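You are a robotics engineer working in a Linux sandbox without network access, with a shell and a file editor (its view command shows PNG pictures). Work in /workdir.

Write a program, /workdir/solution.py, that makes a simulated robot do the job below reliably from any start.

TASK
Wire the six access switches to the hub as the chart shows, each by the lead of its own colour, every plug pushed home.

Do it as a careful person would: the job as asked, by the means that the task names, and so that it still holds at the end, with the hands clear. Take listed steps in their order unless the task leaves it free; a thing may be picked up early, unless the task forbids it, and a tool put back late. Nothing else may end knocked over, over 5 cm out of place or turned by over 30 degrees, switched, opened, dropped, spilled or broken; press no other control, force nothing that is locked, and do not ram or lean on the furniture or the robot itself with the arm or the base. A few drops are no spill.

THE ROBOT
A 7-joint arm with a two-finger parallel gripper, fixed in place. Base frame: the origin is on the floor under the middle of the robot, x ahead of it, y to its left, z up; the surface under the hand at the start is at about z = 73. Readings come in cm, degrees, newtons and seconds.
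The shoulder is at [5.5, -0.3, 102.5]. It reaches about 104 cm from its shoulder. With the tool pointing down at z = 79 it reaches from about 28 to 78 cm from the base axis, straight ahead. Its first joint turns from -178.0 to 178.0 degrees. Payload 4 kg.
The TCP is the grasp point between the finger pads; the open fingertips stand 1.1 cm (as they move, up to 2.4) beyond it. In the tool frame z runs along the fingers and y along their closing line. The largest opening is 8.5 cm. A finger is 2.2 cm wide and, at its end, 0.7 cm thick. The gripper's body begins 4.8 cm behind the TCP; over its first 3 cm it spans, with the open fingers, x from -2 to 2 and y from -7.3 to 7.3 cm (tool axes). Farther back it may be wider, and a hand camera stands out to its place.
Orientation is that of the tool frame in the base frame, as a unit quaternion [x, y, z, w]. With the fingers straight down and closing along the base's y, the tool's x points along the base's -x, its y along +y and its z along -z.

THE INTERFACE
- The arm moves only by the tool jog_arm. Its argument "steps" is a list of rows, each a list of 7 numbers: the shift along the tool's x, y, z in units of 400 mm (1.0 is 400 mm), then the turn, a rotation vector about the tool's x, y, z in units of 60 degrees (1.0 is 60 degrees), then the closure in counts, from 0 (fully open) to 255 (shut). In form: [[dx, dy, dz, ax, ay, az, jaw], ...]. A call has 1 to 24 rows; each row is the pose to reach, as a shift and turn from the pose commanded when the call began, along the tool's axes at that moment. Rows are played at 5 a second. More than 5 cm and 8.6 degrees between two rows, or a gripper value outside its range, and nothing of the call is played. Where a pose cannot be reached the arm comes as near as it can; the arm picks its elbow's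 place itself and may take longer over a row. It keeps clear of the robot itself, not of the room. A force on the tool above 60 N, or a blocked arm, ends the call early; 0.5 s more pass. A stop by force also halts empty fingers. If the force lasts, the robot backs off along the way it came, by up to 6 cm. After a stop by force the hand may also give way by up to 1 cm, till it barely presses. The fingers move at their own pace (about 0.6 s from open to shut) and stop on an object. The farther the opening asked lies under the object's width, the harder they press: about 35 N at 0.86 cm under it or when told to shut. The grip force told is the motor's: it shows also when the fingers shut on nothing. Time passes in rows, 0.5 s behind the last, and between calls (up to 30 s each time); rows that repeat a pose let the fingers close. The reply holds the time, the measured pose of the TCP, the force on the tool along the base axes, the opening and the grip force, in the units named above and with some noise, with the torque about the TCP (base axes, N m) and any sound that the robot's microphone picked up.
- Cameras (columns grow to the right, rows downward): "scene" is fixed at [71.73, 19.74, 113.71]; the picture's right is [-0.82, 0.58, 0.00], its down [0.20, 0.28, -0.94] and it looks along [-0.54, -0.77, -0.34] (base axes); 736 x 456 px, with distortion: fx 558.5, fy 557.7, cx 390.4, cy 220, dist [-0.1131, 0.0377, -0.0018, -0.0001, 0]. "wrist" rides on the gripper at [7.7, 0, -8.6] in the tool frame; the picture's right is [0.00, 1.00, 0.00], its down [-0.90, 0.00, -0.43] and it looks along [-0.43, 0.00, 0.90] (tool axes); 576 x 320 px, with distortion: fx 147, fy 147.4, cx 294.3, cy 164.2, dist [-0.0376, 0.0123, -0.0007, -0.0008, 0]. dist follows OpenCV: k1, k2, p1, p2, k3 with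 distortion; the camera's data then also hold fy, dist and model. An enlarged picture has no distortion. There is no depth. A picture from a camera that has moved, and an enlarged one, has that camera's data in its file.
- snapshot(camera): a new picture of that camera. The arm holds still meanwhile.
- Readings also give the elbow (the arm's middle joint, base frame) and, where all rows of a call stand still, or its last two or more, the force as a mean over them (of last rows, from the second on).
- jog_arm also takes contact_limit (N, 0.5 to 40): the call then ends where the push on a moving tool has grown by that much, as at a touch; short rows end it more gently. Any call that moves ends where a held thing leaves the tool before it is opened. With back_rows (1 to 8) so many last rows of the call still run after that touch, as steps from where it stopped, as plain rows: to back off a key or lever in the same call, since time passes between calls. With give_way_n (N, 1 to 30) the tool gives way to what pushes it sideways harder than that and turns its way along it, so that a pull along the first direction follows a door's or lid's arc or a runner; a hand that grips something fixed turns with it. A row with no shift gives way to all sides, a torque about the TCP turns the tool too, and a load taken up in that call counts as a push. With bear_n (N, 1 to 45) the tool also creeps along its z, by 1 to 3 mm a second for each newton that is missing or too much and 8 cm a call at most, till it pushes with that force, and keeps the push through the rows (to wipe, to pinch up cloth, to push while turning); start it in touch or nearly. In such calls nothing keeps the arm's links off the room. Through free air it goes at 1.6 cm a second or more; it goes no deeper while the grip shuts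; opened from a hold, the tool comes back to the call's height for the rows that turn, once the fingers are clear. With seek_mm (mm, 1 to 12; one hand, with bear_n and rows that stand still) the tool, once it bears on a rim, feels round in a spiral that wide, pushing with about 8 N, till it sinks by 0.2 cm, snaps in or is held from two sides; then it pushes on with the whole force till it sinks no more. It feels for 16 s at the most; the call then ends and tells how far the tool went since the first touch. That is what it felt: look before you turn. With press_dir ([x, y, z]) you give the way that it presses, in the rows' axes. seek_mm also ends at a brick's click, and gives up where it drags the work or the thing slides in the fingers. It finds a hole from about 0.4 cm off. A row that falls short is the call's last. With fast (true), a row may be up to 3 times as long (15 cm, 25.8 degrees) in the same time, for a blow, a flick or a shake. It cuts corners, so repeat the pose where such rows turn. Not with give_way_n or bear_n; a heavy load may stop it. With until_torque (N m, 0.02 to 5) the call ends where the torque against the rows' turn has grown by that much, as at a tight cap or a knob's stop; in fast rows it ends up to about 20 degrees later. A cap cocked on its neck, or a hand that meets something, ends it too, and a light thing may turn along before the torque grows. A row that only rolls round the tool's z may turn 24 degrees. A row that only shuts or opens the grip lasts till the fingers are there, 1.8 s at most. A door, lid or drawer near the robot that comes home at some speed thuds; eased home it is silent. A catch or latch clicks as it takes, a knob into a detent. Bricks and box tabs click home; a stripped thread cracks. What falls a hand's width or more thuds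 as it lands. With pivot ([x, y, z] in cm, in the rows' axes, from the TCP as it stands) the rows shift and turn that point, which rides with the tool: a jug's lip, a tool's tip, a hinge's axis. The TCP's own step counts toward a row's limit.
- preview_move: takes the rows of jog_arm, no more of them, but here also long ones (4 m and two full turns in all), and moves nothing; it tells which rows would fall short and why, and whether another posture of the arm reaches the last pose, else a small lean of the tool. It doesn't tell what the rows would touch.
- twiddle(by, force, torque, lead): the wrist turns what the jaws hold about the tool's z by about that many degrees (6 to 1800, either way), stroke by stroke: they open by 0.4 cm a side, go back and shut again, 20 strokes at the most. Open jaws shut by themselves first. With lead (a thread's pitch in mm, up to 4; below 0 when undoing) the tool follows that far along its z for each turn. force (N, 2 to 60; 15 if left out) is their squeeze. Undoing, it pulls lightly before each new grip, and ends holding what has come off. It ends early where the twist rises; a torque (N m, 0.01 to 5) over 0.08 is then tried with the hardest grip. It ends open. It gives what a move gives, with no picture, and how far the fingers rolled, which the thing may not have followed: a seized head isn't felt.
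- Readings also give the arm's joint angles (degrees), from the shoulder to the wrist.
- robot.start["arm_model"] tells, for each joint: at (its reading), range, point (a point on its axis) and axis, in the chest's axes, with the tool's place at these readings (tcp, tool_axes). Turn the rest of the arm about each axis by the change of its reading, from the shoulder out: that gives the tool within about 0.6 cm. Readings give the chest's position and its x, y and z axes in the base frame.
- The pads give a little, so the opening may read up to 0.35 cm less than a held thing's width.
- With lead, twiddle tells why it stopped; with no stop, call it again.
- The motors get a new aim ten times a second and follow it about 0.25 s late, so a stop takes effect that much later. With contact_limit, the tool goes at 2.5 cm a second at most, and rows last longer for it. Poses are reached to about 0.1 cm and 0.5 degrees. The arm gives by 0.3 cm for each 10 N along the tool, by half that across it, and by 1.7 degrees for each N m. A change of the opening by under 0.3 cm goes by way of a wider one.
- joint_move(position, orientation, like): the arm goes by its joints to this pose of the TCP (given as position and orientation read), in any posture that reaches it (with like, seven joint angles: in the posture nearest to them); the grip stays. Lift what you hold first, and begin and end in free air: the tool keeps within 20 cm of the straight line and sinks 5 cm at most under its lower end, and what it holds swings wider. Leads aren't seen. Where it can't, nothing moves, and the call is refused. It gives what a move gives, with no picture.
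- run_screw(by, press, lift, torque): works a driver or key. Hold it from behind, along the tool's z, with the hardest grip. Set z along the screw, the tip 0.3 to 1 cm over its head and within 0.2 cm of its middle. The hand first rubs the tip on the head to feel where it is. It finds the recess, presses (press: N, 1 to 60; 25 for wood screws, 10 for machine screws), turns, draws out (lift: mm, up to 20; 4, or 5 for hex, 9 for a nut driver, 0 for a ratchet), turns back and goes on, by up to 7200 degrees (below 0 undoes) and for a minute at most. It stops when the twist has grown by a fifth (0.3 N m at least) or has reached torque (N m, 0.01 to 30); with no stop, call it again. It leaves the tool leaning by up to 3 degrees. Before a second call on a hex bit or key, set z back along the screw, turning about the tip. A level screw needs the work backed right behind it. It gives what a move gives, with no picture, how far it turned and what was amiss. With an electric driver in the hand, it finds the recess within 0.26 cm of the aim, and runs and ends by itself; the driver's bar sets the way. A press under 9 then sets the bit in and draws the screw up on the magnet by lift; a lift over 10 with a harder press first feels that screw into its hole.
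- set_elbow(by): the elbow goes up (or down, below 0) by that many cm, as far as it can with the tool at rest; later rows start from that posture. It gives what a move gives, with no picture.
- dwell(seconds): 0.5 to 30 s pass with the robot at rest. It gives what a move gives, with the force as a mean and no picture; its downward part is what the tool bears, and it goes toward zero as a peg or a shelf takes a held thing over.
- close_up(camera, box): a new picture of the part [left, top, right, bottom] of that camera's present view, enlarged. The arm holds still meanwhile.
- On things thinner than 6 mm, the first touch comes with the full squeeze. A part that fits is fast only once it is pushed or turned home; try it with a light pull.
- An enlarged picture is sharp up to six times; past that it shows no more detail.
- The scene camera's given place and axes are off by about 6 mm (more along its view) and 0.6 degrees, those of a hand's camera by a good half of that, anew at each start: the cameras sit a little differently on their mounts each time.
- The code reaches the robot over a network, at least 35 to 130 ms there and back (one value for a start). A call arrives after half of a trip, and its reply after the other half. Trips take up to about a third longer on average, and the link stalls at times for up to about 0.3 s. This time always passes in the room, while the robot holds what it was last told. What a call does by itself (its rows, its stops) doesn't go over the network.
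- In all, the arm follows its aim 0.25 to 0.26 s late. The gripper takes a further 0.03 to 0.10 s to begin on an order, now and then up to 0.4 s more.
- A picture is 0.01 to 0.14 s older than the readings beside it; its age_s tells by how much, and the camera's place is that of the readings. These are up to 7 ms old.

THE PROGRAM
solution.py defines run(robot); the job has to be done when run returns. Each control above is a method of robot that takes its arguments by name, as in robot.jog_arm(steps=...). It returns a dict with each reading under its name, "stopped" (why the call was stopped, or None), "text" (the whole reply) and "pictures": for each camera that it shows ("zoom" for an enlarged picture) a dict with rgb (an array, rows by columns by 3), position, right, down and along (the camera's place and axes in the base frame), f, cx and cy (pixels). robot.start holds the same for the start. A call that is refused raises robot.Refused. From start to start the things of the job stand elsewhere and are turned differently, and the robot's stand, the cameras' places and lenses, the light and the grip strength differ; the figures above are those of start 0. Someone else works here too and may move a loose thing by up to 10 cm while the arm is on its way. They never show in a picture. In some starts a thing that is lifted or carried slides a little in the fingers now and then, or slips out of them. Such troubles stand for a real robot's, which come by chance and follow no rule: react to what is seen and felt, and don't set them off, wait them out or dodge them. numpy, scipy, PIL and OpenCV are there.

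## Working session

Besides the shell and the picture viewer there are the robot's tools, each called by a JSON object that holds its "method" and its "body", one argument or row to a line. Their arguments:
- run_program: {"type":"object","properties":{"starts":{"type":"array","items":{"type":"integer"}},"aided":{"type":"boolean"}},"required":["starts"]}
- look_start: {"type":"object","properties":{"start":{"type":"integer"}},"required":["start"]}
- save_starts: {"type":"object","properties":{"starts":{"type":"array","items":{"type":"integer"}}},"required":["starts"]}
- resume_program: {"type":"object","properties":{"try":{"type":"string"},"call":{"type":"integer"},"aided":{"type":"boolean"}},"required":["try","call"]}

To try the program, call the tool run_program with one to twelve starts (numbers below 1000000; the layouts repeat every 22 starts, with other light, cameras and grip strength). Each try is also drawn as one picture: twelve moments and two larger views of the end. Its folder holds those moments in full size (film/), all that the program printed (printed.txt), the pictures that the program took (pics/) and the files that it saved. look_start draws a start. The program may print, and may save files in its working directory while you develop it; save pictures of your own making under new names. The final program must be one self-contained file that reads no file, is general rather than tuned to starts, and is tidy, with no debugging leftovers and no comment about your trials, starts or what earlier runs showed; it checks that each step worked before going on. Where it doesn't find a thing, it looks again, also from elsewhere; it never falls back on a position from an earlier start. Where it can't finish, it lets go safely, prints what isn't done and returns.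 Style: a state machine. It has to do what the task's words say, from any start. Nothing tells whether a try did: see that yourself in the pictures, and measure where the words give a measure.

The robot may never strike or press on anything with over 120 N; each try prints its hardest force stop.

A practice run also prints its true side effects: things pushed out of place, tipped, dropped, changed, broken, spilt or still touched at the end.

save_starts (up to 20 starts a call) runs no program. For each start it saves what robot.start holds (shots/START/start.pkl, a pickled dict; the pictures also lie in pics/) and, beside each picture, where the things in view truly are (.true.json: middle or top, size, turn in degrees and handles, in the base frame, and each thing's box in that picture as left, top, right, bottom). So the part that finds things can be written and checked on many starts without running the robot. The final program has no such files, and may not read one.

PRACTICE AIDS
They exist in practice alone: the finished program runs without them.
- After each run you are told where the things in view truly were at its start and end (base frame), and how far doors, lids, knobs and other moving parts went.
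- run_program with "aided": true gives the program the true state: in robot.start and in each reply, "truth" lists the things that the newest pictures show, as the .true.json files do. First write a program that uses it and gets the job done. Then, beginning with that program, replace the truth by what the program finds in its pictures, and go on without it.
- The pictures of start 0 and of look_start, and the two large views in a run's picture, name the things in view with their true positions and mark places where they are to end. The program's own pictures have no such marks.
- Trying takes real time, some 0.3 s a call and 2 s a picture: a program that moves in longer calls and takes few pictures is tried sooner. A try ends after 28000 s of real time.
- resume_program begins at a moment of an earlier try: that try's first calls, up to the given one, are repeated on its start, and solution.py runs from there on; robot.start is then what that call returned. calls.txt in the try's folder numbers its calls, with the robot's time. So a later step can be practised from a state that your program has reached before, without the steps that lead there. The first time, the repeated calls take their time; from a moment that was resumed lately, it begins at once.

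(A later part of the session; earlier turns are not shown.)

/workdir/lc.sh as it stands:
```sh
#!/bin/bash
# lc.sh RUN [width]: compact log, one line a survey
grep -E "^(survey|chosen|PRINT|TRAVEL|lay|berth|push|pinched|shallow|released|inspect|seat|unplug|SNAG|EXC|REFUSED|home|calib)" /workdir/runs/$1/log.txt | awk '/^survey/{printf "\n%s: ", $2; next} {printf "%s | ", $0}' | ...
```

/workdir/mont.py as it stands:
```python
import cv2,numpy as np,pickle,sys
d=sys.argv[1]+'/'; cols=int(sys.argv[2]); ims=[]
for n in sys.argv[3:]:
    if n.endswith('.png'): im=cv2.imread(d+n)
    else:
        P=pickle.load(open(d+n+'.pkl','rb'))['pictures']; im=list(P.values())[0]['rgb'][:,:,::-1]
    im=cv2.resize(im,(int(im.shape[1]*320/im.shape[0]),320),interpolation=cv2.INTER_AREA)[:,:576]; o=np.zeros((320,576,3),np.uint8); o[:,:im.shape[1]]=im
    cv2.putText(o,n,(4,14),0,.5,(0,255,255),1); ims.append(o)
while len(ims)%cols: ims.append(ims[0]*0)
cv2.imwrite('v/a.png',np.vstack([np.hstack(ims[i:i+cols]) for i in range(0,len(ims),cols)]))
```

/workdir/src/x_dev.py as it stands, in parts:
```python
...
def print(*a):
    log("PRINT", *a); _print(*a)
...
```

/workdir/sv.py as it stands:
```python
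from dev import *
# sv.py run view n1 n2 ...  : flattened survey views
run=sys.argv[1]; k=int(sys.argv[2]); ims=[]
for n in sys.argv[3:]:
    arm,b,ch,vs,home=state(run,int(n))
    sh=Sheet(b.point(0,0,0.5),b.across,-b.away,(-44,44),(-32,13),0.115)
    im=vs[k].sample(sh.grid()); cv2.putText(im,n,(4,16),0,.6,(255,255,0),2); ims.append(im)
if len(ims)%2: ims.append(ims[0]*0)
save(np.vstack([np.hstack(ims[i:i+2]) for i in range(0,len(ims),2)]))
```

```bash
cd /workdir && ./lc.sh 045_start216 260 | grep -v "^  freeing"; grep -E "^chart \[" runs/045_start216/log.txt | cut -c1-100; ls runs/045_start216 | tr '\n' ' '
```

```text
calib 55 0.00 0.02 [6 6 6 7 6 5 2 4 3 3 4 3] | 
1: PICK orange [13.7 12.2 2.4] to 7 cost 0.07 tilt 50 | BL 30 tilt 39 | push -0.04 snap | rel gap -0.01 | 
2: PICK orange [-11.9 9.7 2.8] to None cost 0.0 tilt 0 | shallow 1.09 | lay (([-9. , 12. , 2.8]), 160) over -2.3 | 
3: PICK orange [-7.6 11.1 2.4] to 5 cost 0.07 tilt 50 | BL 0 tilt 40 | push -0.02 snap | rel gap -0.09 | 
4: PICK red [-33.2 16.8 2.4] to 6 cost 0.07 tilt 50 | BL 0 tilt 40 | push 0.06 snap | push -0.01 snap | rel gap -0.09 | 
5: PICK red [ 2.2 13.9 2.4] to 1 cost 0.07 tilt 50 | BL 0 tilt 40 | push 0.1 snap | push -0.03 snap | rel gap -0.07 | 
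6: PICK purple [20.1 21.1 2.4] to 11 cost 0.07 tilt 50 | BL 40 tilt 40 | push -0.05 snap | rel gap 2.77e-17 | 
7: PICK purple [-1.1 16.4 2.1] to 4 cost 1.87 tilt 63 | PRINT purple lead: there is no room for the fingers | 
8: PINCH purple [ 1. 15.1 2.6] to None cost 0.27 tilt 25 | pinched 0.24 | lay (([ 5.2, 12.1, 2.8]), 160) over 2.3 | 
9: PICK purple [ 1.3 14.4 2.4] to 4 cost 0.67 tilt 50 | BL 0 tilt 40 | push 0.01 snap | rel gap -0.03 | 
10: PICK blue [28.5 24.7 2.4] to 10 cost 0.07 tilt 50 | BL 10 tilt 40 | push -0.04 snap | rel gap -0.01 | 
11: PICK blue [-14. 18.2 2.5] to 2 cost 0.59 tilt 44 | BL 0 tilt 46 | push 0.14 | push -0.02 snap | rel gap -0.07 | 
12: PICK green [-19.1 6.8 2.4] to 9 cost 0.34 tilt 50 | BL 0 tilt 40 | push 0.01 snap | rel gap 0.02 | 
13: PICK green [19.6 9.8 2.4] to 0 cost 1.27 tilt 50 | BL 0 tilt 40 | push 0.23 | push 0.06 snap | rel gap 0.10 | 
14: FREE yellow [ 3.6 26.2 2.6] to None cost 3.6 tilt 12 | 
15: FREE yellow [23.2 25.8 2.6] to None cost 2.29 tilt 24 | 
16: 
17: 
18: 
19: 
20: 
21: 
22: PINCH yellow [20.1 24.7 2.6] to None cost 1.34 tilt 25 | PRINT yellow lead: something is in the fingers' way | 
23: PINCH yellow [22.6 23.2 2.6] to None cost 1.38 tilt 25 | pinched 0.27 | lay (([16.2, 14. , 2.8]), 0) over 11.9 | 
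24: FREE yellow [15.2 14.3 4.2] to None cost 4.34 tilt 12 | 
25: 
26: 
27: home [0, 1, 2, 4, 5, 6, 7, 9, 10, 11] | PRINT Not done: no plug in hub socket 4, the yellow switch. | 

chart [64.86516844877106, -21.119529116566806, 74.00183078625719, -94.3637730244449]
chart [64.82583188726451, -21.64219881099489, 73.99006580925045, -93.76177908916156]
chart [55.04732251473075, -21.838302638638474, 73.29329317698975, -71.3227528421798]
chart [55.03266117441863, -21.850001350726284, 73.30047471079065, -71.33189623069632]
chart [55.093586298007025, -21.793190438132847, 73.28330764547701, -71.27254497933055]
chart [55.09333345157716, -21.795583487869223, 73.28308981265825, -71.24872097467576]
chart [55.029611676583364, -21.8519604486212, 73.30309254128994, -71.32397683729516]
chart [55.04704120527304, -21.83928356451163, 73.29375786833033, -71.30866413744717]
chart [55.101935189509554, -21.78654132271442, 73.27867605424142, -71.26197806670514]
chart [49.87313439328017, -18.176795312035594, 73.18983853546334, -86.45440450126688]
chart [49.29995086137959, -22.439587443114522, 73.28699333336515, -81.832786914455]
calls.txt f01_released.png f02_laid.png f03_released.png f04_released.png f05_released.png f06_released.png f08_laid.png f09_released.png f10_released.png f11_released.png f12_released.png f13_released.png f23_laid.png film film.png log.txt p_100.png p_1040.png p_1080.png p_1120.png p_1160.png p_1170.png p_1u.png p_1z.png p_200.png p_2040.png p_2080.png p_2120.png p_2160.png p_2200.png p_2240.png p_2280.png p_2u.png p_2z.png p_300.png p_3040.png p_3080.png p_3u.png p_3z.png pics printed.txt solution.py survey01.pkl survey02.pkl survey03.pkl survey04.pkl survey05.pkl survey06.pkl survey07.pkl survey08.pkl survey09.pkl survey10.pkl survey11.pkl survey12.pkl survey13.pkl survey14.pkl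 survey15.pkl survey16.pkl survey17.pkl survey18.pkl survey19.pkl survey20.pkl survey21.pkl survey22.pkl survey23.pkl survey24.pkl survey25.pkl survey26.pkl survey27.pkl 
```

View /workdir/runs/045_start216/film.png

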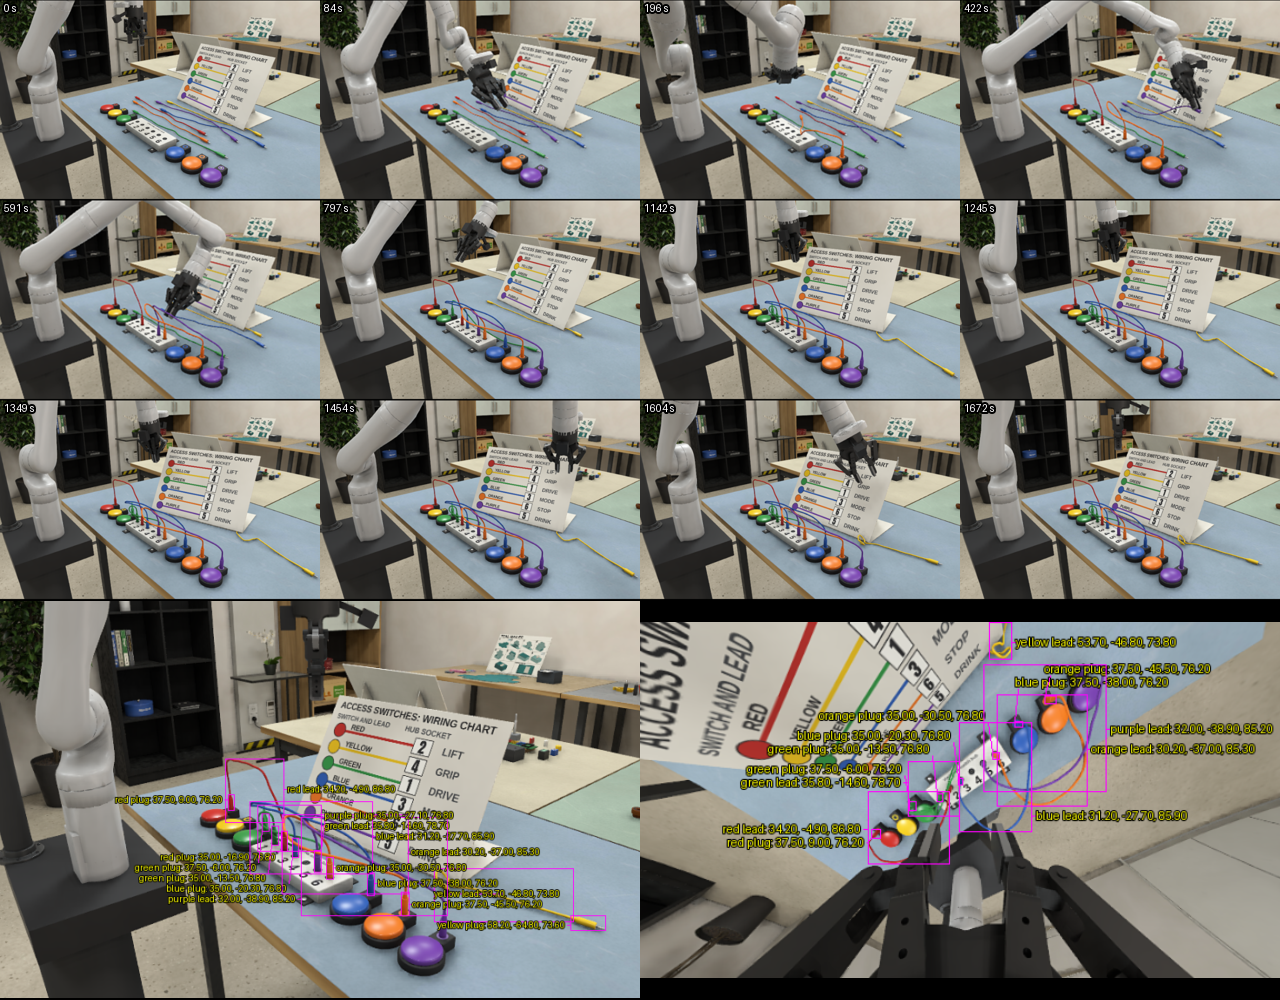

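```bash
cd /workdir && grep -v "^  freeing" runs/045_start216/log.txt | awk '/^survey 14/{f=1} /^survey 19/{f=0} f' | cut -c1-200; python3 mont.py runs/045_start216 3 p_100.png p_1040.png p_1080.png p_1120.png p_1170.png p_1u.png p_1z.png p_200.png p_2040.png p_2080.png p_2120.png p_2160.png p_2200.png p_2280.png p_2u.png
```

```text
survey 14
STATE CHOOSE t=889.1 real=1504
  rank yellow 22.1 set()
  move yellow 15 FREE None (3.7, 3.6, 10.0)
chosen FREE yellow [ 3.6 26.2  2.6] to None cost 3.6 tilt 12
STATE FREE t=889.1 real=1512
down [-0.01 -0.04  0.04] w 3.68 3.7 [-0.3 -0.4 -0.5] False
freeing grip 0.24 [  -8.   75.   59.   50.  -56.   90. -172.] [0.11 1.29 1.74]
wind 20 [-0.2 -0.6 -0.1] [-0.03 -0.02 -0.  ] 0.2 [-25.  58.  27.  83. -66.  26.  12.]
wind 40 [ 0.2 -0.5  0.7] [-0.01 -0.    0.05] 0.2 [-25.  58.  25.  81. -63.  24.  28.]
wind 60 [0.4 1.  1.4] [ 0.   -0.04  0.04] 0.2 [-27.  58.  22.  79. -56.  23.  42.]
wind 80 [1.7 1.4 3.7] [ 0.06 -0.    0.02] 0.2 [-29.  58.  17.  80. -49.  20.  58.]
wind 100 [1.3 1.3 2.2] [0.04 0.05 0.02] 0.2 [-31.  57.  14.  80. -44.  19.  74.]
wind 120 [0.3 0.8 0. ] [ 0.03 -0.01  0.03] 0.2 [-34.  57.   9.  80. -35.  16.  88.]
wind 140 [ 0.6  0.3 -1. ] [0.01 0.   0.01] 0.2 [-36.  57.   5.  79. -26.  16. 101.]
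wind 160 [0.2 0.7 0.5] [ 0.03 -0.04  0.01] 0.2 [-38.  57.   2.  79. -17.  15. 113.]
STATE READ_CHART t=968.7 real=1649
chart [64.82583188726451, -21.64219881099489, 73.99006580925045, -93.76177908916156]
wiring {0: 1, 2: 3, 3: 0, 4: 2, 1: 5, 5: 4}
STATE SURVEY t=979.7 real=1663
chart match 692 709 702
survey 15
STATE CHOOSE t=992.5 real=1693
  rank yellow 20.8 set()
  move yellow 15 FREE None (3.0, 2.29, 9.6)
chosen FREE yellow [23.2 25.8  2.6] to None cost 2.29 tilt 24
STATE FREE t=992.5 real=1695
down [ 0.01 -0.02 -0.02] w 2.98 3.0 [0.7 0.9 1.5] False
freeing grip 0.26 [  -7.   73.   64.   74.  110.  -48. -167.] [-1.2  -0.02  2.58]
wind 20 [-0.3  0.3  0.1] [-0.04  0.02  0.01] 0.26 [-16.  65.  48.  82.  95. -41. -91.]
wind 40 [ 0.   0.8 -0.3] [0.03 0.03 0.05] 0.26 [-16.  65.  48.  80.  98. -40. -75.]
wind 60 [-1.5  0.7  0.4] [-0.03 -0.03  0.04] 0.26 [-15.  65.  48.  79.  98. -40. -55.]
wind 80 [ 0.   2.3 -0.4] [0.   0.01 0.02] 0.26 [-16.  65.  46.  80.  99. -38. -36.]
wind 100 [0.1 1.1 0.3] [0.01 0.01 0.03] 0.26 [-16.  64.  44.  80. 100. -37. -15.]
wind 120 [ 0.  -1.2  0.2] [0.01 0.02 0.18] 0.26 [-16.  63.  43.  80. 102. -36.   2.]
wind 140 [-0.1 -0.2  3. ] [-0.07  0.04  0.11] 0.26 [-17.  63.  42.  80. 103. -35.  23.]
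wind 160 [ 0.4 -0.5  2.9] [-0.04  0.03  0.15] 0.26 [-18.  62.  39.  81. 103. -33.  45.]
wind 180 [ 1.3 -2.5  6.6] [-0.01 -0.05  0.13] 0.26 [-19.  62.  37.  80. 106. -31.  63.]
wind 200 [0.5 0.8 5. ] [-0.04 -0.06  0.09] 0.18 [-21.  61.  34.  80. 109. -31.  81.]
wind 220 [1.2 1.5 3.9] [-0.12 -0.03  0.22] 0.18 [-22.  60.  31.  80. 112. -28. 100.]
wind 240 [1.2 2.  4.8] [-0.1  -0.06  0.17] 0.21 [-24.  59.  28.  80. 116. -26. 117.]
wind 260 [1.  3.2 6.6] [-0.04 -0.09  0.14] 0.21 [-26.  59.  24.  80. 121. -24. 135.]
wind 280 [2.6 3.4 9.6] [-0.   -0.19  0.23] 0.21 [-28.  58.  19.  80. 127. -21. 152.]
STATE READ_CHART t=1076.7 real=1871
chart [55.04732251473075, -21.838302638638474, 73.29329317698975, -71.3227528421798]
wiring {0: 1, 2: 3, 3: 0, 4: 2, 1: 5, 5: 4}
STATE SURVEY t=1108.0 real=1925
chart match 750 758 758
survey 16
STATE CHOOSE t=1120.3 real=1953
STATE STRAIGHTEN t=1120.3 real=1953
STATE READ_CHART t=1141.5 real=1971
chart [55.03266117441863, -21.850001350726284, 73.30047471079065, -71.33189623069632]
wiring {0: 1, 2: 3, 3: 0, 4: 2, 1: 5, 5: 4}
STATE SURVEY t=1159.8 real=2016
chart match 751 757 760
survey 17
STATE CHOOSE t=1172.1 real=2045
STATE STRAIGHTEN t=1172.1 real=2045
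STATE READ_CHART t=1193.2 real=2062
chart [55.093586298007025, -21.793190438132847, 73.28330764547701, -71.27254497933055]
wiring {0: 1, 2: 3, 3: 0, 4: 2, 1: 5, 5: 4}
STATE SURVEY t=1211.7 real=2114
chart match 743 755 750
survey 18
STATE CHOOSE t=1224.0 real=2145
STATE STRAIGHTEN t=1224.0 real=2145
STATE READ_CHART t=1245.0 real=2163
chart [55.09333345157716, -21.795583487869223, 73.28308981265825, -71.24872097467576]
wiring {0: 1, 2: 3, 3: 0, 4: 2, 1: 5, 5: 4}
STATE SURVEY t=1263.4 real=2217
chart match 751 756 760
```

View /workdir/v/a.png

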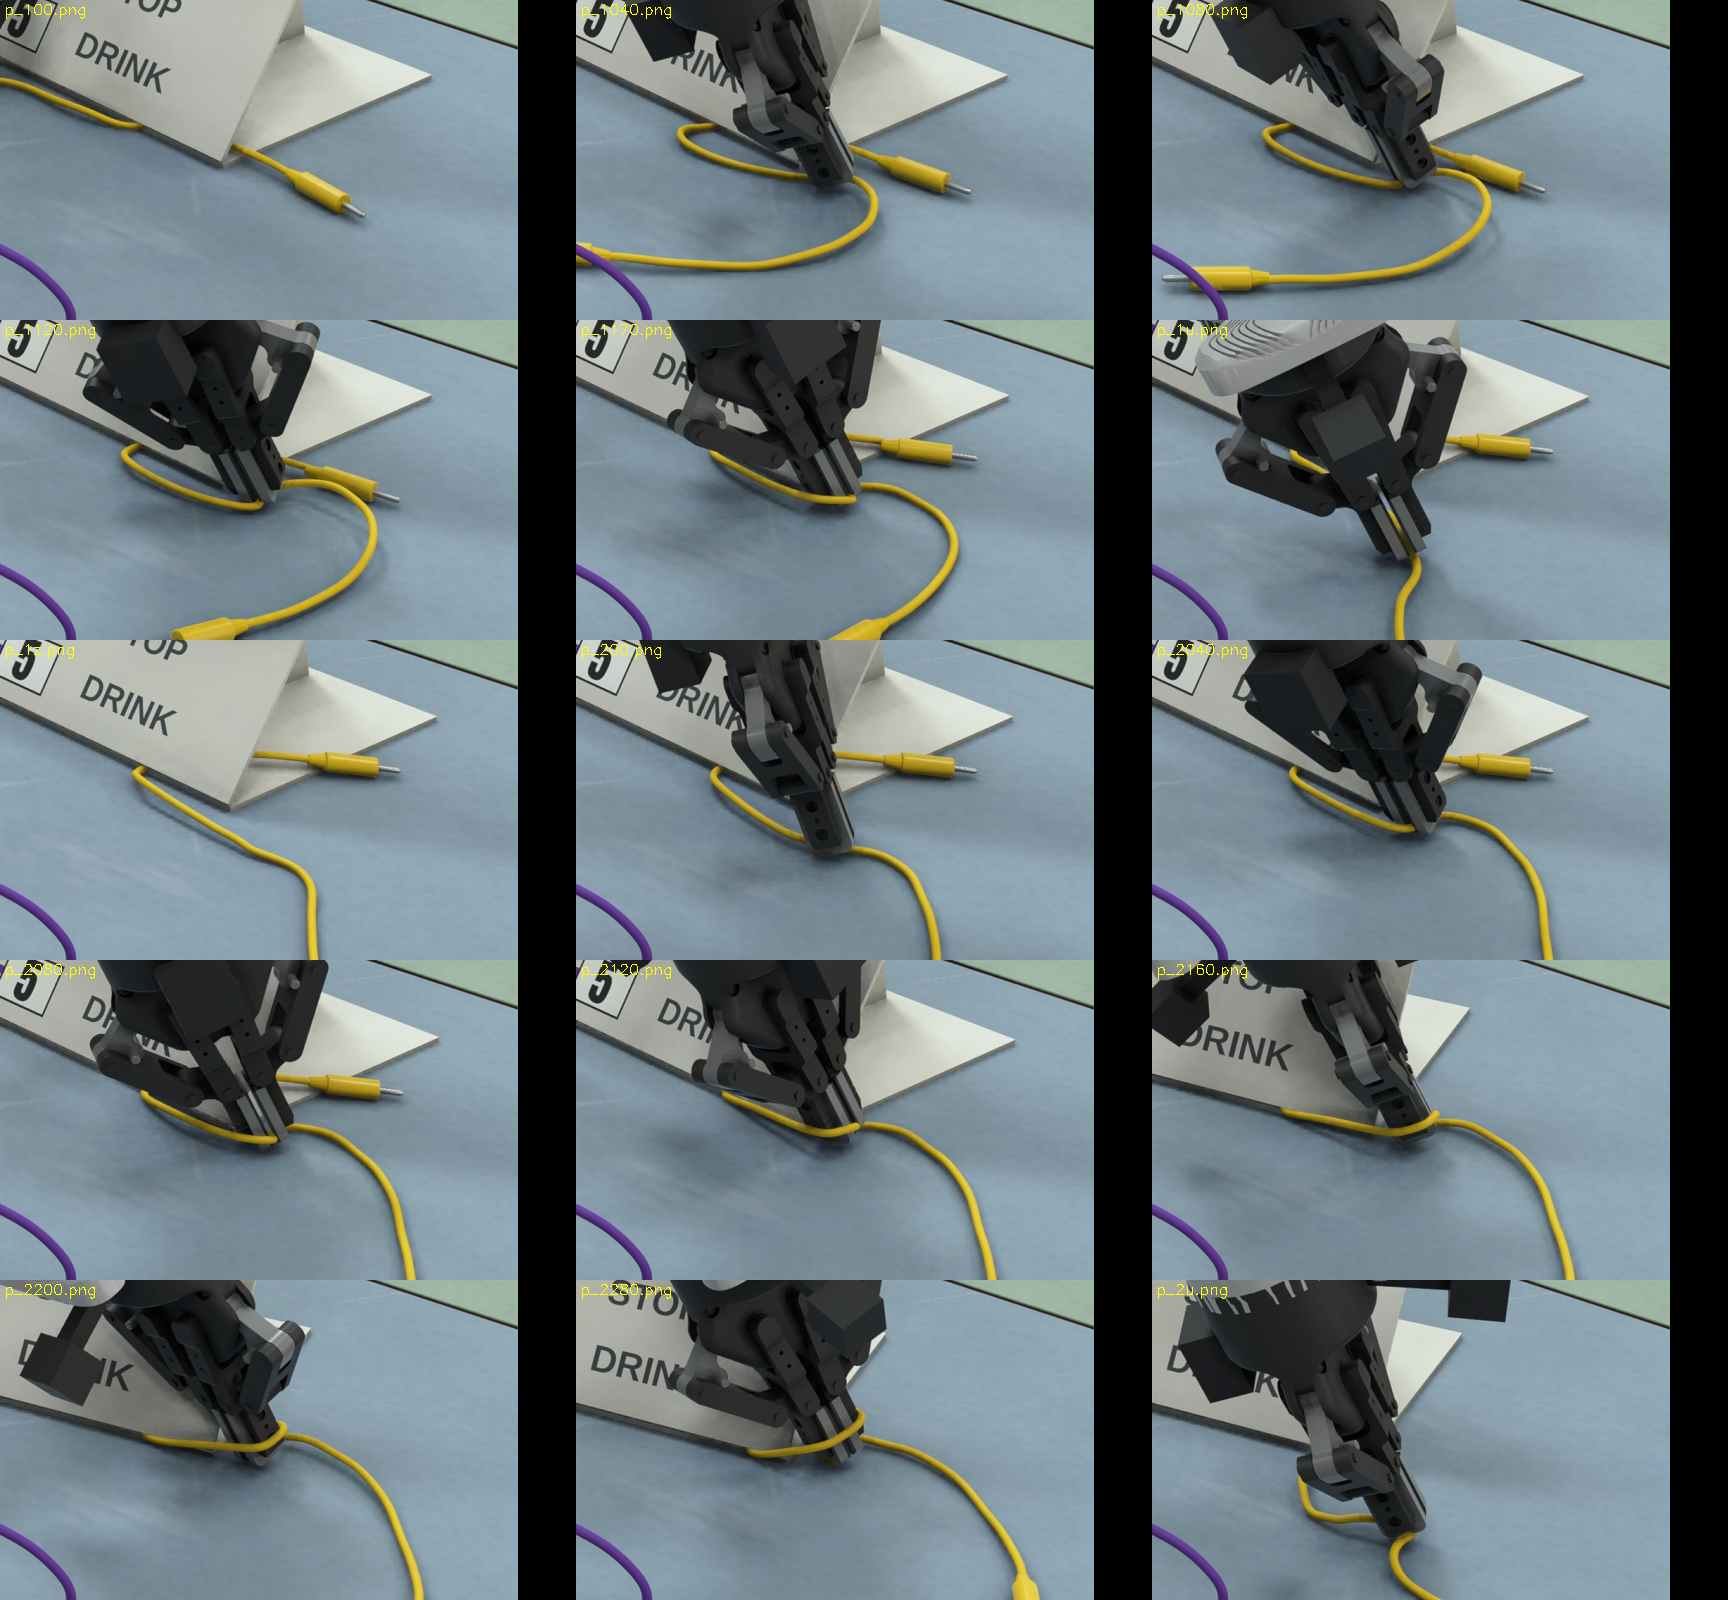

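```bash
cd /workdir && cat src/d_chart.py; awk '$2>1120 && $2<1142' runs/045_start216/calls.txt; grep -v "^  freeing" runs/045_start216/log.txt | awk '/^survey 21/{f=1} f' | cut -c1-200; python3 sv.py 045_start216 1 14 15 16 22 24 25
```

```text
# ---------------------------------------------------------------- the chart

class Chart:
    """The leaning card: where it stands, and which hub socket it gives each colour."""

    def __init__(self, foot, yaw, lean=CHART_LEAN):
        self.foot, self.across = np.asarray(foot, float), level(yaw)
        self.upward = turn(self.across, -lean) @ UP
        self.normal, self.forward = np.cross(self.across, self.upward), np.cross(self.across, UP)
        self.wiring = None

    def point(self, across, up):
        return self.foot + np.multiply.outer(across, self.across) + np.multiply.outer(up, self.upward)

    def marks(self):
        """The middle of each row's disc and the end of its line, from the top row down."""
        heights = CHART_TOP_ROW - CHART_PITCH * np.arange(6)
        return np.stack([self.point(np.full(6, x), heights) for x in (CHART_DISC_X, CHART_LINE_END_X)], 1)

    def side_of(self, point):
        return np.sign((point - self.foot) @ self.across)

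    def is_behind(self, point):
        """Whether a point lies behind the line of the card's lower edge."""
        return (point - self.foot) @ self.forward < 0.3

    def corner(self, side):
        return self.point(side * CHART_WIDTH / 2, 0)

    def crossing(self, points):
        """The place where a cable touches the card's lower edge, or None."""
        across, ahead = np.array([self.across, self.forward]) @ (points - self.foot).T
        gaps = np.where(np.abs(across) < CHART_WIDTH / 2 + 0.3, np.abs(ahead), np.inf)
        nearest = [index for index in gaps.argsort()[:10] if gaps[index] < 0.5]
        return self.point(np.median(across[nearest]), 0) if len(nearest) > 3 else None

    def has_moved(self, before, now):
        """Whether two pictures of a fixed camera show the card's colours in other places; some may be hidden."""
        face = Sheet(self.foot, self.across, self.upward, np.array([-0.5, 0.5]) * CHART_WIDTH, (0, CHART_HEIGHT), 0.3)
        before, now = (view.lookup(view.labels, face.grid(), -1) for view in (before, now))
        log("chart match", np.sum((before == now) & (now >= 0)), np.sum(before >= 0), np.sum(now >= 0))
        return np.sum((before == now) & (now >= 0)) < 0.4 * min(np.sum(before >= 0), np.sum(now >= 0)) - 30

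    def clearance(self, points):
        """Distance to the card, with the space behind it counted as part of it."""
        offset = np.asarray(points) - self.foot
        front = offset @ self.normal
        outside = [np.abs(offset @ self.across) - CHART_WIDTH / 2, offset @ self.upward - CHART_HEIGHT,
                   np.maximum(front, -front - 16)]
        return np.linalg.norm(np.maximum(outside, 0), axis=0) + np.minimum(np.max(outside, 0), 0)

    def numeral_scores(self, view, row):
        """How well the numeral in a row's box matches each of 1 to 6."""
        middle = self.point(CHART_BOX_X, CHART_TOP_ROW - CHART_PITCH * row)
        sheet = Sheet(middle, self.across, -self.upward, (-1.6, 1.6), (-1.9, 1.9), 0.1)
        ink = -view.sample(sheet.grid()).astype(np.float32).mean(2)
        scores = []
        for glyph in NUMERALS:
            pattern = np.array([[mark == "#" for mark in line] for line in glyph.split()], np.float32)
            pattern = cv2.GaussianBlur(cv2.resize(pattern, None, fx=2, fy=2), (0, 0), 0.7)
            scores.append(cv2.matchTemplate(ink, pattern, cv2.TM_CCOEFF_NORMED).max())
        return scores


def chart_rows(view):
    """For each colour seen as a disc with a line to its right: the pixels of the disc and of the line's end."""
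    rows = {}
    for colour in range(len(COLOURS)):
        mask = cv2.morphologyEx((view.labels == colour).astype(np.uint8), cv2.MORPH_CLOSE, np.ones((1, 7), np.uint8))
        count, parts, stats, _ = cv2.connectedComponentsWithStats(mask)
        for part in sorted(range(1, count), key=lambda k: -stats[k, cv2.CC_STAT_WIDTH])[:6]:
            shape = (parts == part).astype(np.uint8)
            depth = cv2.distanceTransform(shape, cv2.DIST_L2, 5)
            middle = np.argwhere(depth > 0.6 * depth.max()).mean(0)[::-1]
            pixels = np.argwhere(shape)[:, ::-1]
            end = pixels[pixels[:, 0] == pixels[:, 0].max()].mean(0)
            if depth.max() > 4 and 7 < (end[0] - middle[0]) / depth.max() < 24 \
                    and middle[0] - pixels[:, 0].min() < 2.5 * depth.max() and len(pixels) < 16 * depth.max() ** 2:
                rows[colour] = (middle, end)
                break
    return rows


def read_chart(view, bench):
    """The chart as this picture shows it, or None if it can't be read for certain."""
    rows = chart_rows(view)
    if len(rows) < len(COLOURS):
        return None
    colours = sorted(rows, key=lambda colour: rows[colour][0][1])
    pixels = np.array([rows[colour] for colour in colours])

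    def misses(x):
        return (view.project(Chart(x[:3], *x[3:]).marks()) - pixels).ravel() / view.scale(start[:3])

    start = np.r_[bench.point(0, 32, CHART_FOOT), heading(bench.across), CHART_LEAN]
    fit = least_squares(lambda x: np.r_[misses(x) / 0.15, (x - start)[[2, 4]] / [0.3, 1]], start, loss="soft_l1")
    if np.median(np.abs(misses(fit.x))) > 0.3:
        return None
    chart = Chart(fit.x[:3], *fit.x[3:])
    scores = np.array([chart.numeral_scores(view, row) for row in range(6)])
    numerals = linear_sum_assignment(-scores)[1]
    if scores[np.arange(6), numerals].min() < 0.6 or np.sum(scores.argmax(1) == numerals) < 5:
        return None
    chart.wiring = {colour: int(numeral) for colour, numeral in zip(colours, numerals)}
    return chart
949 1120.3 s joint_move
950 1120.3 s close_up
951 1120.4 s close_up
952 1120.4 s close_up
953 1120.5 s close_up
954 1122.9 s jog_arm
955 1124.3 s joint_move
956 1125.7 s joint_move
957 1127.3 s joint_move
958 1129.2 s joint_move
959 1131.5 s jog_arm
960 1141.5 s jog_arm
961 1141.5 s snapshot
survey 21
STATE CHOOSE t=1379.3 real=2439
STATE STRAIGHTEN t=1379.3 real=2439
STATE READ_CHART t=1400.4 real=2458
chart [55.101935189509554, -21.78654132271442, 73.27867605424142, -71.26197806670514]
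wiring {0: 1, 2: 3, 3: 0, 4: 2, 1: 5, 5: 4}
STATE SURVEY t=1418.7 real=2504
chart match 741 750 750
survey 22
STATE CHOOSE t=1431.1 real=2530
  rank yellow 21.6 set()
  move yellow 0 PICK None None
  move yellow 2.5 PICK None None
  move yellow 3 PINCH None (3.0, 1.34, 7.8)
chosen PINCH yellow [20.1 24.7  2.6] to None cost 1.34 tilt 25
STATE PINCH t=1431.1 real=2530
down [-0.03 -0.02  0.34] w 3.06 3.0 [-0.6  1.3  0.2] True
PRINT yellow lead: something is in the fingers' way
STATE SURVEY t=1454.2 real=2552
chart match 743 750 759
survey 23
STATE CHOOSE t=1465.9 real=2576
  rank yellow 22.8 set()
  move yellow 0 PICK None None
  move yellow 2.5 PICK None None
  move yellow 3 PINCH None (2.2, 1.38, 11.9)
chosen PINCH yellow [22.6 23.2  2.6] to None cost 1.38 tilt 25
STATE PINCH t=1465.9 real=2576
down [0.09 0.01 0.05] w 2.25 2.2 [ 0.3 -0.5  0.5] False
pinched 0.27
STATE PUT_DOWN t=1485.1 real=2596
lay (array([16.2, 14. ,  2.8]), 0) over 11.9
STATE SURVEY t=1503.5 real=2631
chart match 93 750 691
STATE READ_CHART t=1503.5 real=2632
chart [49.87313439328017, -18.176795312035594, 73.18983853546334, -86.45440450126688]
wiring {0: 1, 2: 3, 3: 0, 4: 2, 1: 5, 5: 4}
STATE SURVEY t=1531.5 real=2684
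chart match 806 828 817
survey 24
STATE CHOOSE t=1543.8 real=2709
  rank yellow 21.9 set()
  move yellow 15 FREE None (3.7, 4.34, 4.2)
chosen FREE yellow [15.2 14.3  4.2] to None cost 4.34 tilt 12
STATE FREE t=1543.8 real=2709
down [ 0.01  0.07 -0.04] w 3.68 3.7 [-0.9 -0.6  0.7] False
freeing grip 0.27 [ -38.   60.    4.   61.   -1.   71. -168.] [-0.51  0.24  0.21]
wind 20 [-0.9 -0.9  0.3] [0.02 0.01 0.  ] 0.27 [-63.  51. -20. 102.  47.   3. -65.]
wind 40 [-0.2 -1.   2.5] [-0.03  0.02  0.04] 0.27 [-62.  51. -20. 102.  56.   3. -54.]
wind 60 [-3.7 -2.5  6.9] [-0.04 -0.03  0.07] 0.27 [-63.  51. -23. 102.  71.   5. -49.]
wind 80 [-7.3 -0.7 18. ] [0.   0.02 0.07] 0.24 [-65.  53. -28. 101.  77.   9. -34.]
STATE READ_CHART t=1604.0 real=2808
chart [49.29995086137959, -22.439587443114522, 73.28699333336515, -81.832786914455]
wiring {0: 1, 2: 3, 3: 0, 4: 2, 1: 5, 5: 4}
STATE SURVEY t=1632.2 real=2858
chart match 834 846 856
survey 25
STATE CHOOSE t=1644.6 real=2881
  rank yellow 22.1 set()
  move yellow 15 FREE None None
STATE SURVEY t=1644.6 real=2881
chart match 700 846 720
survey 26
STATE CHOOSE t=1655.0 real=2903
  rank yellow 22.1 set()
  move yellow 15 FREE None None
STATE SURVEY t=1655.0 real=2903
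chart match 836 846 859
survey 27
STATE CHOOSE t=1665.4 real=2925
  rank yellow 22.1 set()
  move yellow 15 FREE None None
STATE PARK t=1665.4 real=2925
home [0, 1, 2, 4, 5, 6, 7, 9, 10, 11]
PRINT Not done: no plug in hub socket 4, the yellow switch.
```

View /workdir/v/a.png

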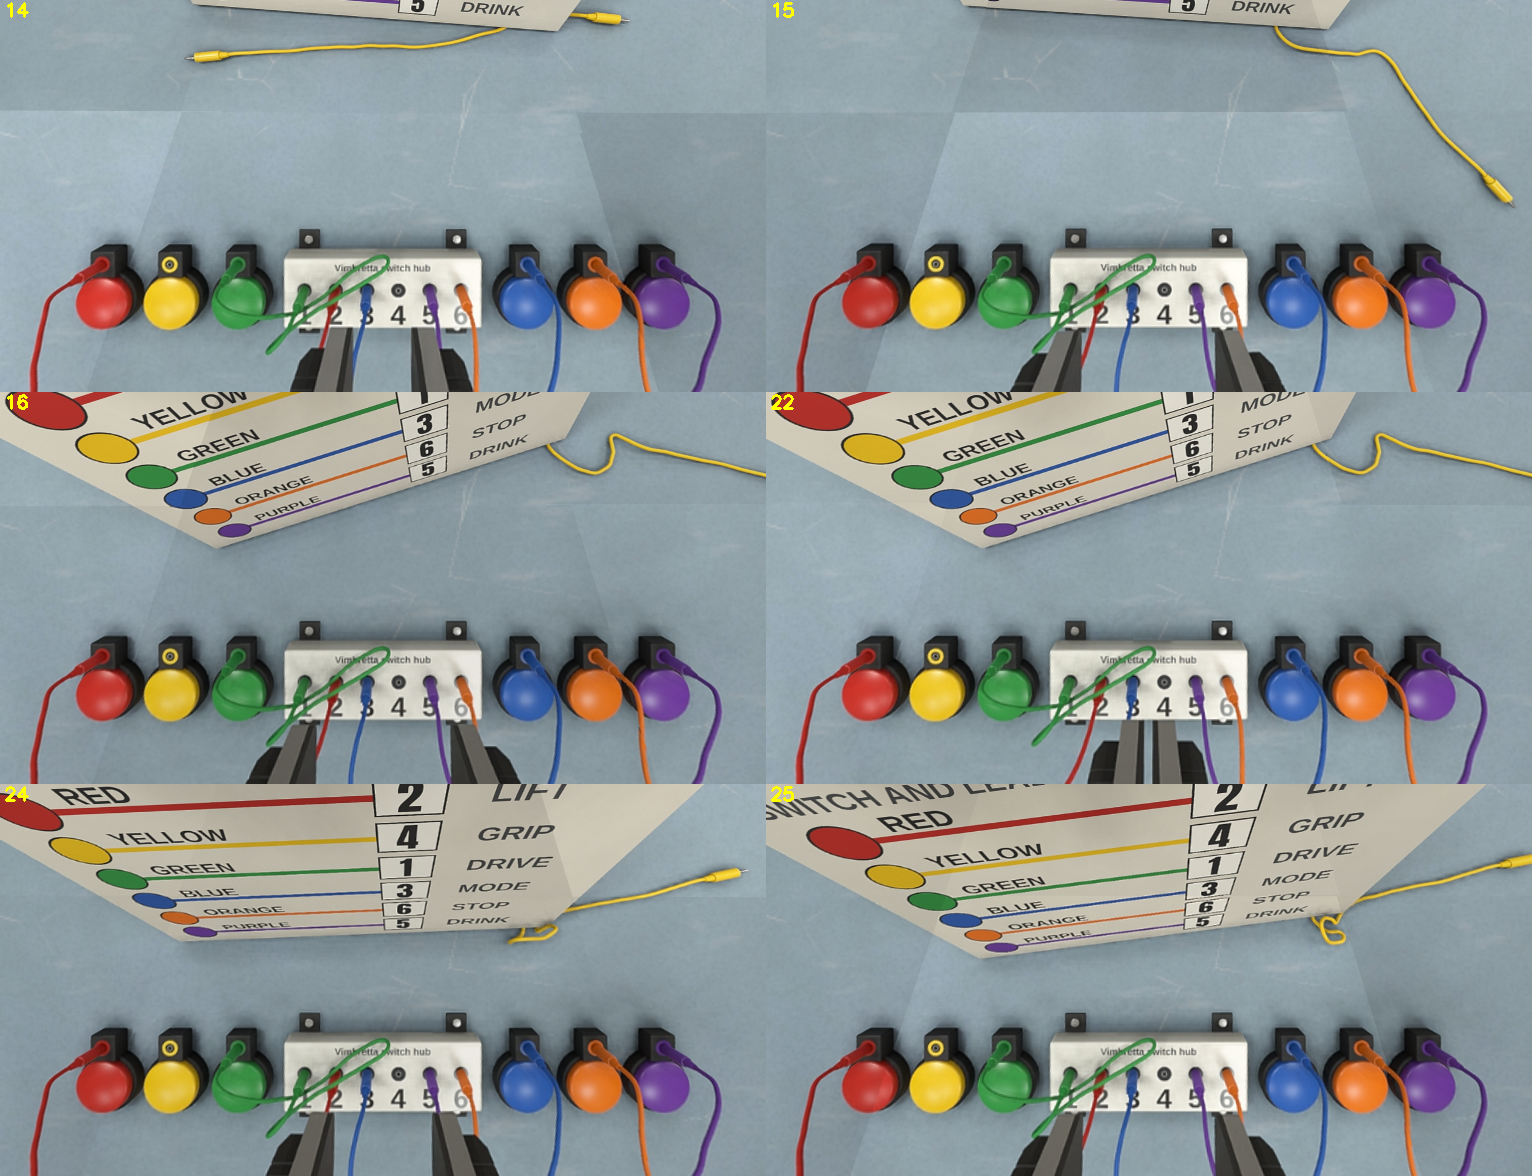

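```bash
cd /workdir && awk '$2>1076 && $2<1109' runs/045_start216/calls.txt | awk '{printf "%s ", $4}'; echo; for r in 045_start216 045_start200 042_start62 042_start68 037_start40 037_start46; do echo "== $r"; awk '/^  freeing/{l[n++]=$0} /^chosen FREE/{best=""; bc=99; for(i=0;i<n;i++){split(l[i],a," "); if(a[7]<bc && a[9]+a[10]>5){bc=a[7]; best=l[i]}} print $0, "|", best; n=0} /^survey/{n=0} /^chart \[/{print substr($0,1,90)} /^STATE STRAIGHTEN/{print "STRAIGHTEN"}' runs/$r/log.txt | sed -E 's/(\.[0-9]{2})[0-9]{4,}/\1/g' | uniq | head -20; done; ls runs/045_start216/pics | wc -l; ls runs/045_start216/pics | head -3
```

```text
jog_arm close_up snapshot joint_move joint_move joint_move joint_move close_up close_up close_up close_up joint_move joint_move joint_move joint_move close_up close_up close_up close_up close_up close_up close_up close_up close_up joint_move joint_move joint_move close_up close_up close_up close_up close_up close_up close_up close_up close_up joint_move joint_move close_up close_up close_up close_up close_up close_up close_up snapshot 
== 045_start216
chart [64.86, -21.11, 74.00, -94.36]
chosen FREE yellow [ 3.6 26.2  2.6] to None cost 3.6 tilt 12 |   freeing 0.3 45 12 2.2 180 3.6 2.5 13 17
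chart [64.82, -21.64, 73.99, -93.76]
chosen FREE yellow [23.2 25.8  2.6] to None cost 2.29 tilt 24 |   freeing 0.3 25 24 2.2 180 2.29 4.6 4 28
chart [55.04, -21.83, 73.29, -71.32]
STRAIGHTEN
chart [55.03, -21.85, 73.30, -71.33]
STRAIGHTEN
chart [55.09, -21.79, 73.28, -71.27]
STRAIGHTEN
chart [55.09, -21.79, 73.28, -71.24]
STRAIGHTEN
chart [55.02, -21.85, 73.30, -71.32]
STRAIGHTEN
chart [55.04, -21.83, 73.29, -71.30]
STRAIGHTEN
chart [55.10, -21.78, 73.27, -71.26]
chart [49.87, -18.17, 73.18, -86.45]
chosen FREE yellow [15.2 14.3  4.2] to None cost 4.34 tilt 12 |   freeing 1.2 45 12 2.2 180 4.34 1.3 12 14
chart [49.29, -22.43, 73.28, -81.83]
== 045_start200
chart [35.58, -64.66, 73.98, -141.93]
chosen FREE yellow [ 3.6 26.7  2.6] to None cost 6.1 tilt 12 |   freeing 5.0 0 12 2.2 0 6.1 0 15 0
chart [35.70, -64.55, 73.97, -142.23]
chosen FREE yellow [15.  24.5  2.6] to None cost 2.39 tilt 24 |   freeing 0.1 -45 24 2.2 0 2.39 4.8 8 28
chart [35.16, -64.25, 73.92, -142.95]
== 042_start62
chart [64.76, -21.23, 73.96, -94.24]
chosen FREE yellow [ 3.6 26.2  2.6] to None cost 3.6 tilt 12 |   freeing 0.4 45 12 2.2 180 3.6 2.5 13 17
chart [64.88, -21.43, 73.95, -94.00]
chosen FREE yellow [22.6 25.3  2.6] to None cost 1.54 tilt 12 |   freeing -0.2 0 12 2.2 180 1.54 4.2 4 25
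chart [59.26, -22.90, 74.46, -77.79]
STRAIGHTEN
chart [64.29, -20.71, 73.94, -93.57]
chosen FREE yellow [21.9 25.   2.6] to None cost 1.52 tilt 12 |   freeing -0.0 0 12 2.2 180 1.52 4.0 4 24
chart [62.58, -21.79, 74.03, -91.85]
STRAIGHTEN
chart [63.98, -21.65, 73.97, -95.07]
chosen FREE yellow [22.6 24.3  2.4] to None cost 1.18 tilt 0 |   freeing 0.2 0 0 2.2 0 1.18 4.4 4 26
chart [62.95, -21.25, 73.96, -92.45]
== 042_start68
chart [35.51, -64.63, 73.98, -141.94]
chosen FREE yellow [ 4.  26.9  2.6] to None cost 6.35 tilt 24 |   freeing 3.9 0 24 1.3 0 6.35 0 15 0
chart [35.51, -64.46, 74.01, -142.11]
chosen FREE yellow [14.7 24.2  2.6] to None cost 2.35 tilt 24 |   freeing 0.3 -45 24 2.2 0 2.35 4.6 9 27
chart [35.05, -64.20, 73.97, -142.64]
== 037_start40
chart [64.92, -21.20, 73.97, -94.09]
chosen FREE yellow [ 3.7 26.3  2.6] to None cost 3.6 tilt 12 |   freeing 0.5 45 12 2.2 180 3.6 2.5 13 17
chart [64.82, -21.97, 73.96, -93.37]
chosen FREE yellow [23.3 25.1  2.6] to None cost 1.39 tilt 12 |   freeing -0.2 0 12 2.2 180 1.39 4.2 4 25
chart [61.78, -21.93, 73.97, -88.14]
STRAIGHTEN
chart [64.36, -21.55, 73.93, -93.99]
chosen FREE yellow [23.4 25.5  2.6] to None cost 1.81 tilt 24 |   freeing 0.9 0 24 2.2 180 1.81 4.1 4 28
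chart [61.16, -21.41, 73.98, -87.01]
STRAIGHTEN
chart [64.35, -21.04, 73.94, -94.41]
== 037_start46
chart [35.52, -64.54, 73.98, -141.99]
chosen FREE yellow [ 3.6 26.8  2.6] to None cost 6.0 tilt 24 |   freeing 4.3 0 24 2.2 0 6.0 0 15 0
chart [35.56, -64.51, 74.00, -142.09]
chosen FREE yellow [15.  24.7  2.6] to None cost 2.57 tilt 24 |   freeing 0.0 -45 24 2.2 0 2.57 4.8 8 28
chart [35.11, -64.16, 73.96, -143.09]
1594
000_scene.json
000_scene.png
000_wrist.json
```

```bash
cd /workdir && for r in 045_start210 045_start232 045_start254 045_start213 045_start235 045_start205 045_start207 045_start217 045_start220 045_start200 045_start212; do echo "== $r $(grep -c '^survey' runs/$r/log.txt) rounds"; ./lc.sh $r 500 | grep -E "push [-0-9.]* \| BL|did not go|no way|UNPLUG|SNAG" | sed -E 's/BL [-0-9]* tilt [0-9]* \|/\//g; s/push //g; s/cost [0-9.]* tilt [0-9]*//' | cut -c1-200; done
```

```text
== 045_start210 27 rounds
18: PICK purple [-1.3 13.9 2.4] to 4  | / 0.37 | 0.19 | / 0.35 | 0.25 | / 0.3 | 0.3 | PRINT purple lead: the plug did not go in | lay (([ 1.5, 13.5, 2.4]), 160) over -2.5 | 
19: UNPLUG purple [8.2 1.8 5.8] to 5  | seat 5 1.1 | unplugged 1.1 [-0.2 0.3 -0.4] | lay (([-7.1, 15.4, 2.4]), 160) over -2.2 | 
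21: PICK purple [ 0.1 16.3 2.4] to 4  | / 0.34 | 0.14 | / 0.3 | 0.26 | / 0.32 | 0.31 | PRINT purple lead: the plug did not go in | lay (([ 1.5, 15.5, 2.5]), 160) over -2.4 | 
23: UNPLUG purple [8.2 1.8 5.8] to 5  | seat 5 1.09 | unplugged 1.09 [-0.1 -1.2 -1.6] | lay (([-7.3, 13.4, 2.4]), 160) over -2.3 | 
24: PICK purple [ 0.1 15.6 2.5] to 4  | / 0.3 | 0.13 | / 0.34 | 0.18 | / 0.37 | 0.28 | PRINT purple lead: the plug did not go in | lay (([ 2.1, 15.4, 2.7]), 160) over -1.9 | 
== 045_start232 32 rounds
30: PICK orange [-11.6 8. 2.4] to 5  | / 0.38 | 0.32 | / -0.04 snap | rel gap -0.07 | 
== 045_start254 23 rounds
18: PICK purple [-1.6 13.8 2.5] to 4  | / 0.38 | 0.36 | / 0.4 | 0.37 | / 0.33 | 0.3 | PRINT purple lead: the plug did not go in | lay (([ 1.6, 13.5, 2.6]), 160) over -2.3 | 
19: UNPLUG purple [7.9 1.7 5.8] to 5  | seat 5 1.06 | unplugged 1.06 [-0.7 0.2 0.4] | lay (([-7.2, 13.3, 2.6]), 160) over -2.2 | 
== 045_start213 32 rounds
16: UNPLUG purple [30. 3.7 5.8] to 11  | seat 11 1.08 | unplugged 1.08 [ 1.5 -0.9 0.3] | lay (([36.9, 14.1, 2.9]), 0) over -1.9 | 
20: PICK red [3.2 9.2 2.4] to 1  | / 0.04 snap | rel gap -0.05 | SNAGGED [-5.776 3.091 20.194] 1.89 [ 1. 1.2 -3.8] | 
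== 045_start235 29 rounds
12: PICK blue [-10.9 20.9 2.4] to 2  | / 0.6 | 0.11 | / 0.56 | 0.12 | / 0.19 | 0.09 | PRINT blue lead: there is no way to stand over its socket | lay (([-8.1, 23.3, 2.9]), 140) over -3.0 | 
13: PICK blue [-6.4 23.7 2.4] to 2  | / 0.25 | 0.0 | / 0.35 | -0.13 | / 0.44 | 0.04 | PRINT blue lead: the plug did not go in | lay (([-10.6, 20.8, 2.4]), 140) over -2.2 | 
== 045_start205 18 rounds
13: PICK orange [-8.5 14.5 2.2] to 5  | / / 0.75 | -1.55 | / berth unfit | PRINT orange lead: the plug did not go in | lay (([-7.3, 13.2, 2.9]), 160) over -2.0 | 
== 045_start207 21 rounds
16: UNPLUG orange [8.5 1.5 6.3] to 5  | seat 5 1.08 | unplugged 1.08 [-0.2 -0.6 0.2] | lay (([-22. , 14. , 2.9]), -180) over -2.0 | 
== 045_start217 20 rounds
== 045_start220 20 rounds
== 045_start200 22 rounds
== 045_start212 15 rounds
```

```bash
cd /workdir && ./lc.sh 045_start210 170 | sed -n 14,29p; python3 - <<'E'
import cv2,numpy as np,glob
ims=[]
fs=[f'/workdir/runs/045_start210/{n}.png' for n in 'f17_released f18_failed1 f18_failed2 f18_failed3 f19_laid f20_released f21_failed2 f23_laid f24_failed1 f24_failed3 f24_laid f25_released'.split()]
for n in fs:
    im=cv2.imread(n)
    if im is None: print('no',n); im=np.zeros((454,736,3),np.uint8)
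    h,w=im.shape[:2]
    c=im[int(h*.25):int(h*.8),int(w*.25):int(w*.8)]
    c=cv2.resize(c,(500,310),interpolation=cv2.INTER_CUBIC); cv2.putText(c,n[14:],(4,14),0,.5,(0,255,255),1); ims.append(c)
cv2.imwrite('v/a.png',np.vstack([np.hstack(ims[i:i+3]) for i in range(0,12,3)]))
E
```

```text
13: PICK blue [32.5 9.7 2.4] to 10 cost 0.07 tilt 50 | BL 20 tilt 39 | push -0.07 snap | rel gap -0.01 | 
14: PICK blue [-7.1 17.6 2.4] to 2 cost 0.07 tilt 50 | BL 0 tilt 40 | push 0.04 snap | rel gap 0.06 | 
15: PICK orange [11.5 13.1 2.4] to 7 cost 1.49 tilt 50 | BL 40 tilt 39 | push -0.1 snap | rel gap -0.01 | 
16: PICK orange [-11.2 8.9 2.4] to 5 cost 1.18 tilt 50 | BL 0 tilt 40 | push 0.08 snap | push -0.06 snap | rel gap None | 
17: PICK purple [13.5 21.4 2.4] to 11 cost 0.07 tilt 50 | BL 50 tilt 40 | push -0.09 snap | rel gap -0.01 | 
18: PICK purple [-1.3 13.9 2.4] to 4 cost 0.67 tilt 50 | BL 0 tilt 39 | push 0.37 | push 0.19 | BL 0 tilt 42 | push 0.35 | push 0.25 | BL 0 tilt 41 | push 0.3 | push 0.3 
19: UNPLUG purple [8.2 1.8 5.8] to 5 cost 0.51 tilt 40 | seat 5 1.1 | unplugged 1.1 [-0.2 0.3 -0.4] | lay (([-7.1, 15.4, 2.4]), 160) over -2.2 | 
20: PINCH purple [0.9 6.7 3. ] to None cost 1.54 tilt 25 | pinched 0.23 | lay (([ 4.8, 12. , 2.8]), -40) over 5.0 | 
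21: PICK purple [ 0.1 16.3 2.4] to 4 cost 1.27 tilt 50 | BL 0 tilt 46 | push 0.34 | push 0.14 | BL 0 tilt 46 | push 0.3 | push 0.26 | BL 10 tilt 48 | push 0.32 | push 0.3
22: PICK orange [-1.5 12.9 2.4] to 5 cost 0.22 tilt 50 | BL 10 tilt 39 | push -0.07 snap | rel gap None | 
23: UNPLUG purple [8.2 1.8 5.8] to 5 cost 0.37 tilt 40 | seat 5 1.09 | unplugged 1.09 [-0.1 -1.2 -1.6] | lay (([-7.3, 13.4, 2.4]), 160) over -2.3 | 
24: PICK purple [ 0.1 15.6 2.5] to 4 cost 1.79 tilt 44 | BL 0 tilt 38 | push 0.3 | push 0.13 | BL 0 tilt 40 | push 0.34 | push 0.18 | BL 0 tilt 41 | push 0.37 | push 0.28
25: PICK orange [-3.6 12. 2.4] to 5 cost 0.2 tilt 50 | BL 0 tilt 40 | push 0.15 snap | push 0.02 snap | rel gap None | 
26: PICK purple [ 1. 15.7 2.4] to 4 cost 1.87 tilt 50 | BL 0 tilt 40 | push 0.04 snap | push -0.02 snap | rel gap -0.07 | 
27: inspect 0 35 {8: -0.02, 9: 0.0, 6: -0.04} | inspect 0 35 {0: 0.06, 1: 0.06, 2: 0.1, 4: 0.08, 5: 0.1} | inspect -30 35 {0: 0.06, 1: 0.06, 2: 0.1, 4: 0.08, 5: 0.1} | in

no /workdir/runs/045_start210/f20_released.png[ WARN:0@0.066] global loadsave.cpp:275 findDecoder imread_('/workdir/runs/045_start210/f20_released.png'): can't open/read file: check file path/integrity
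```

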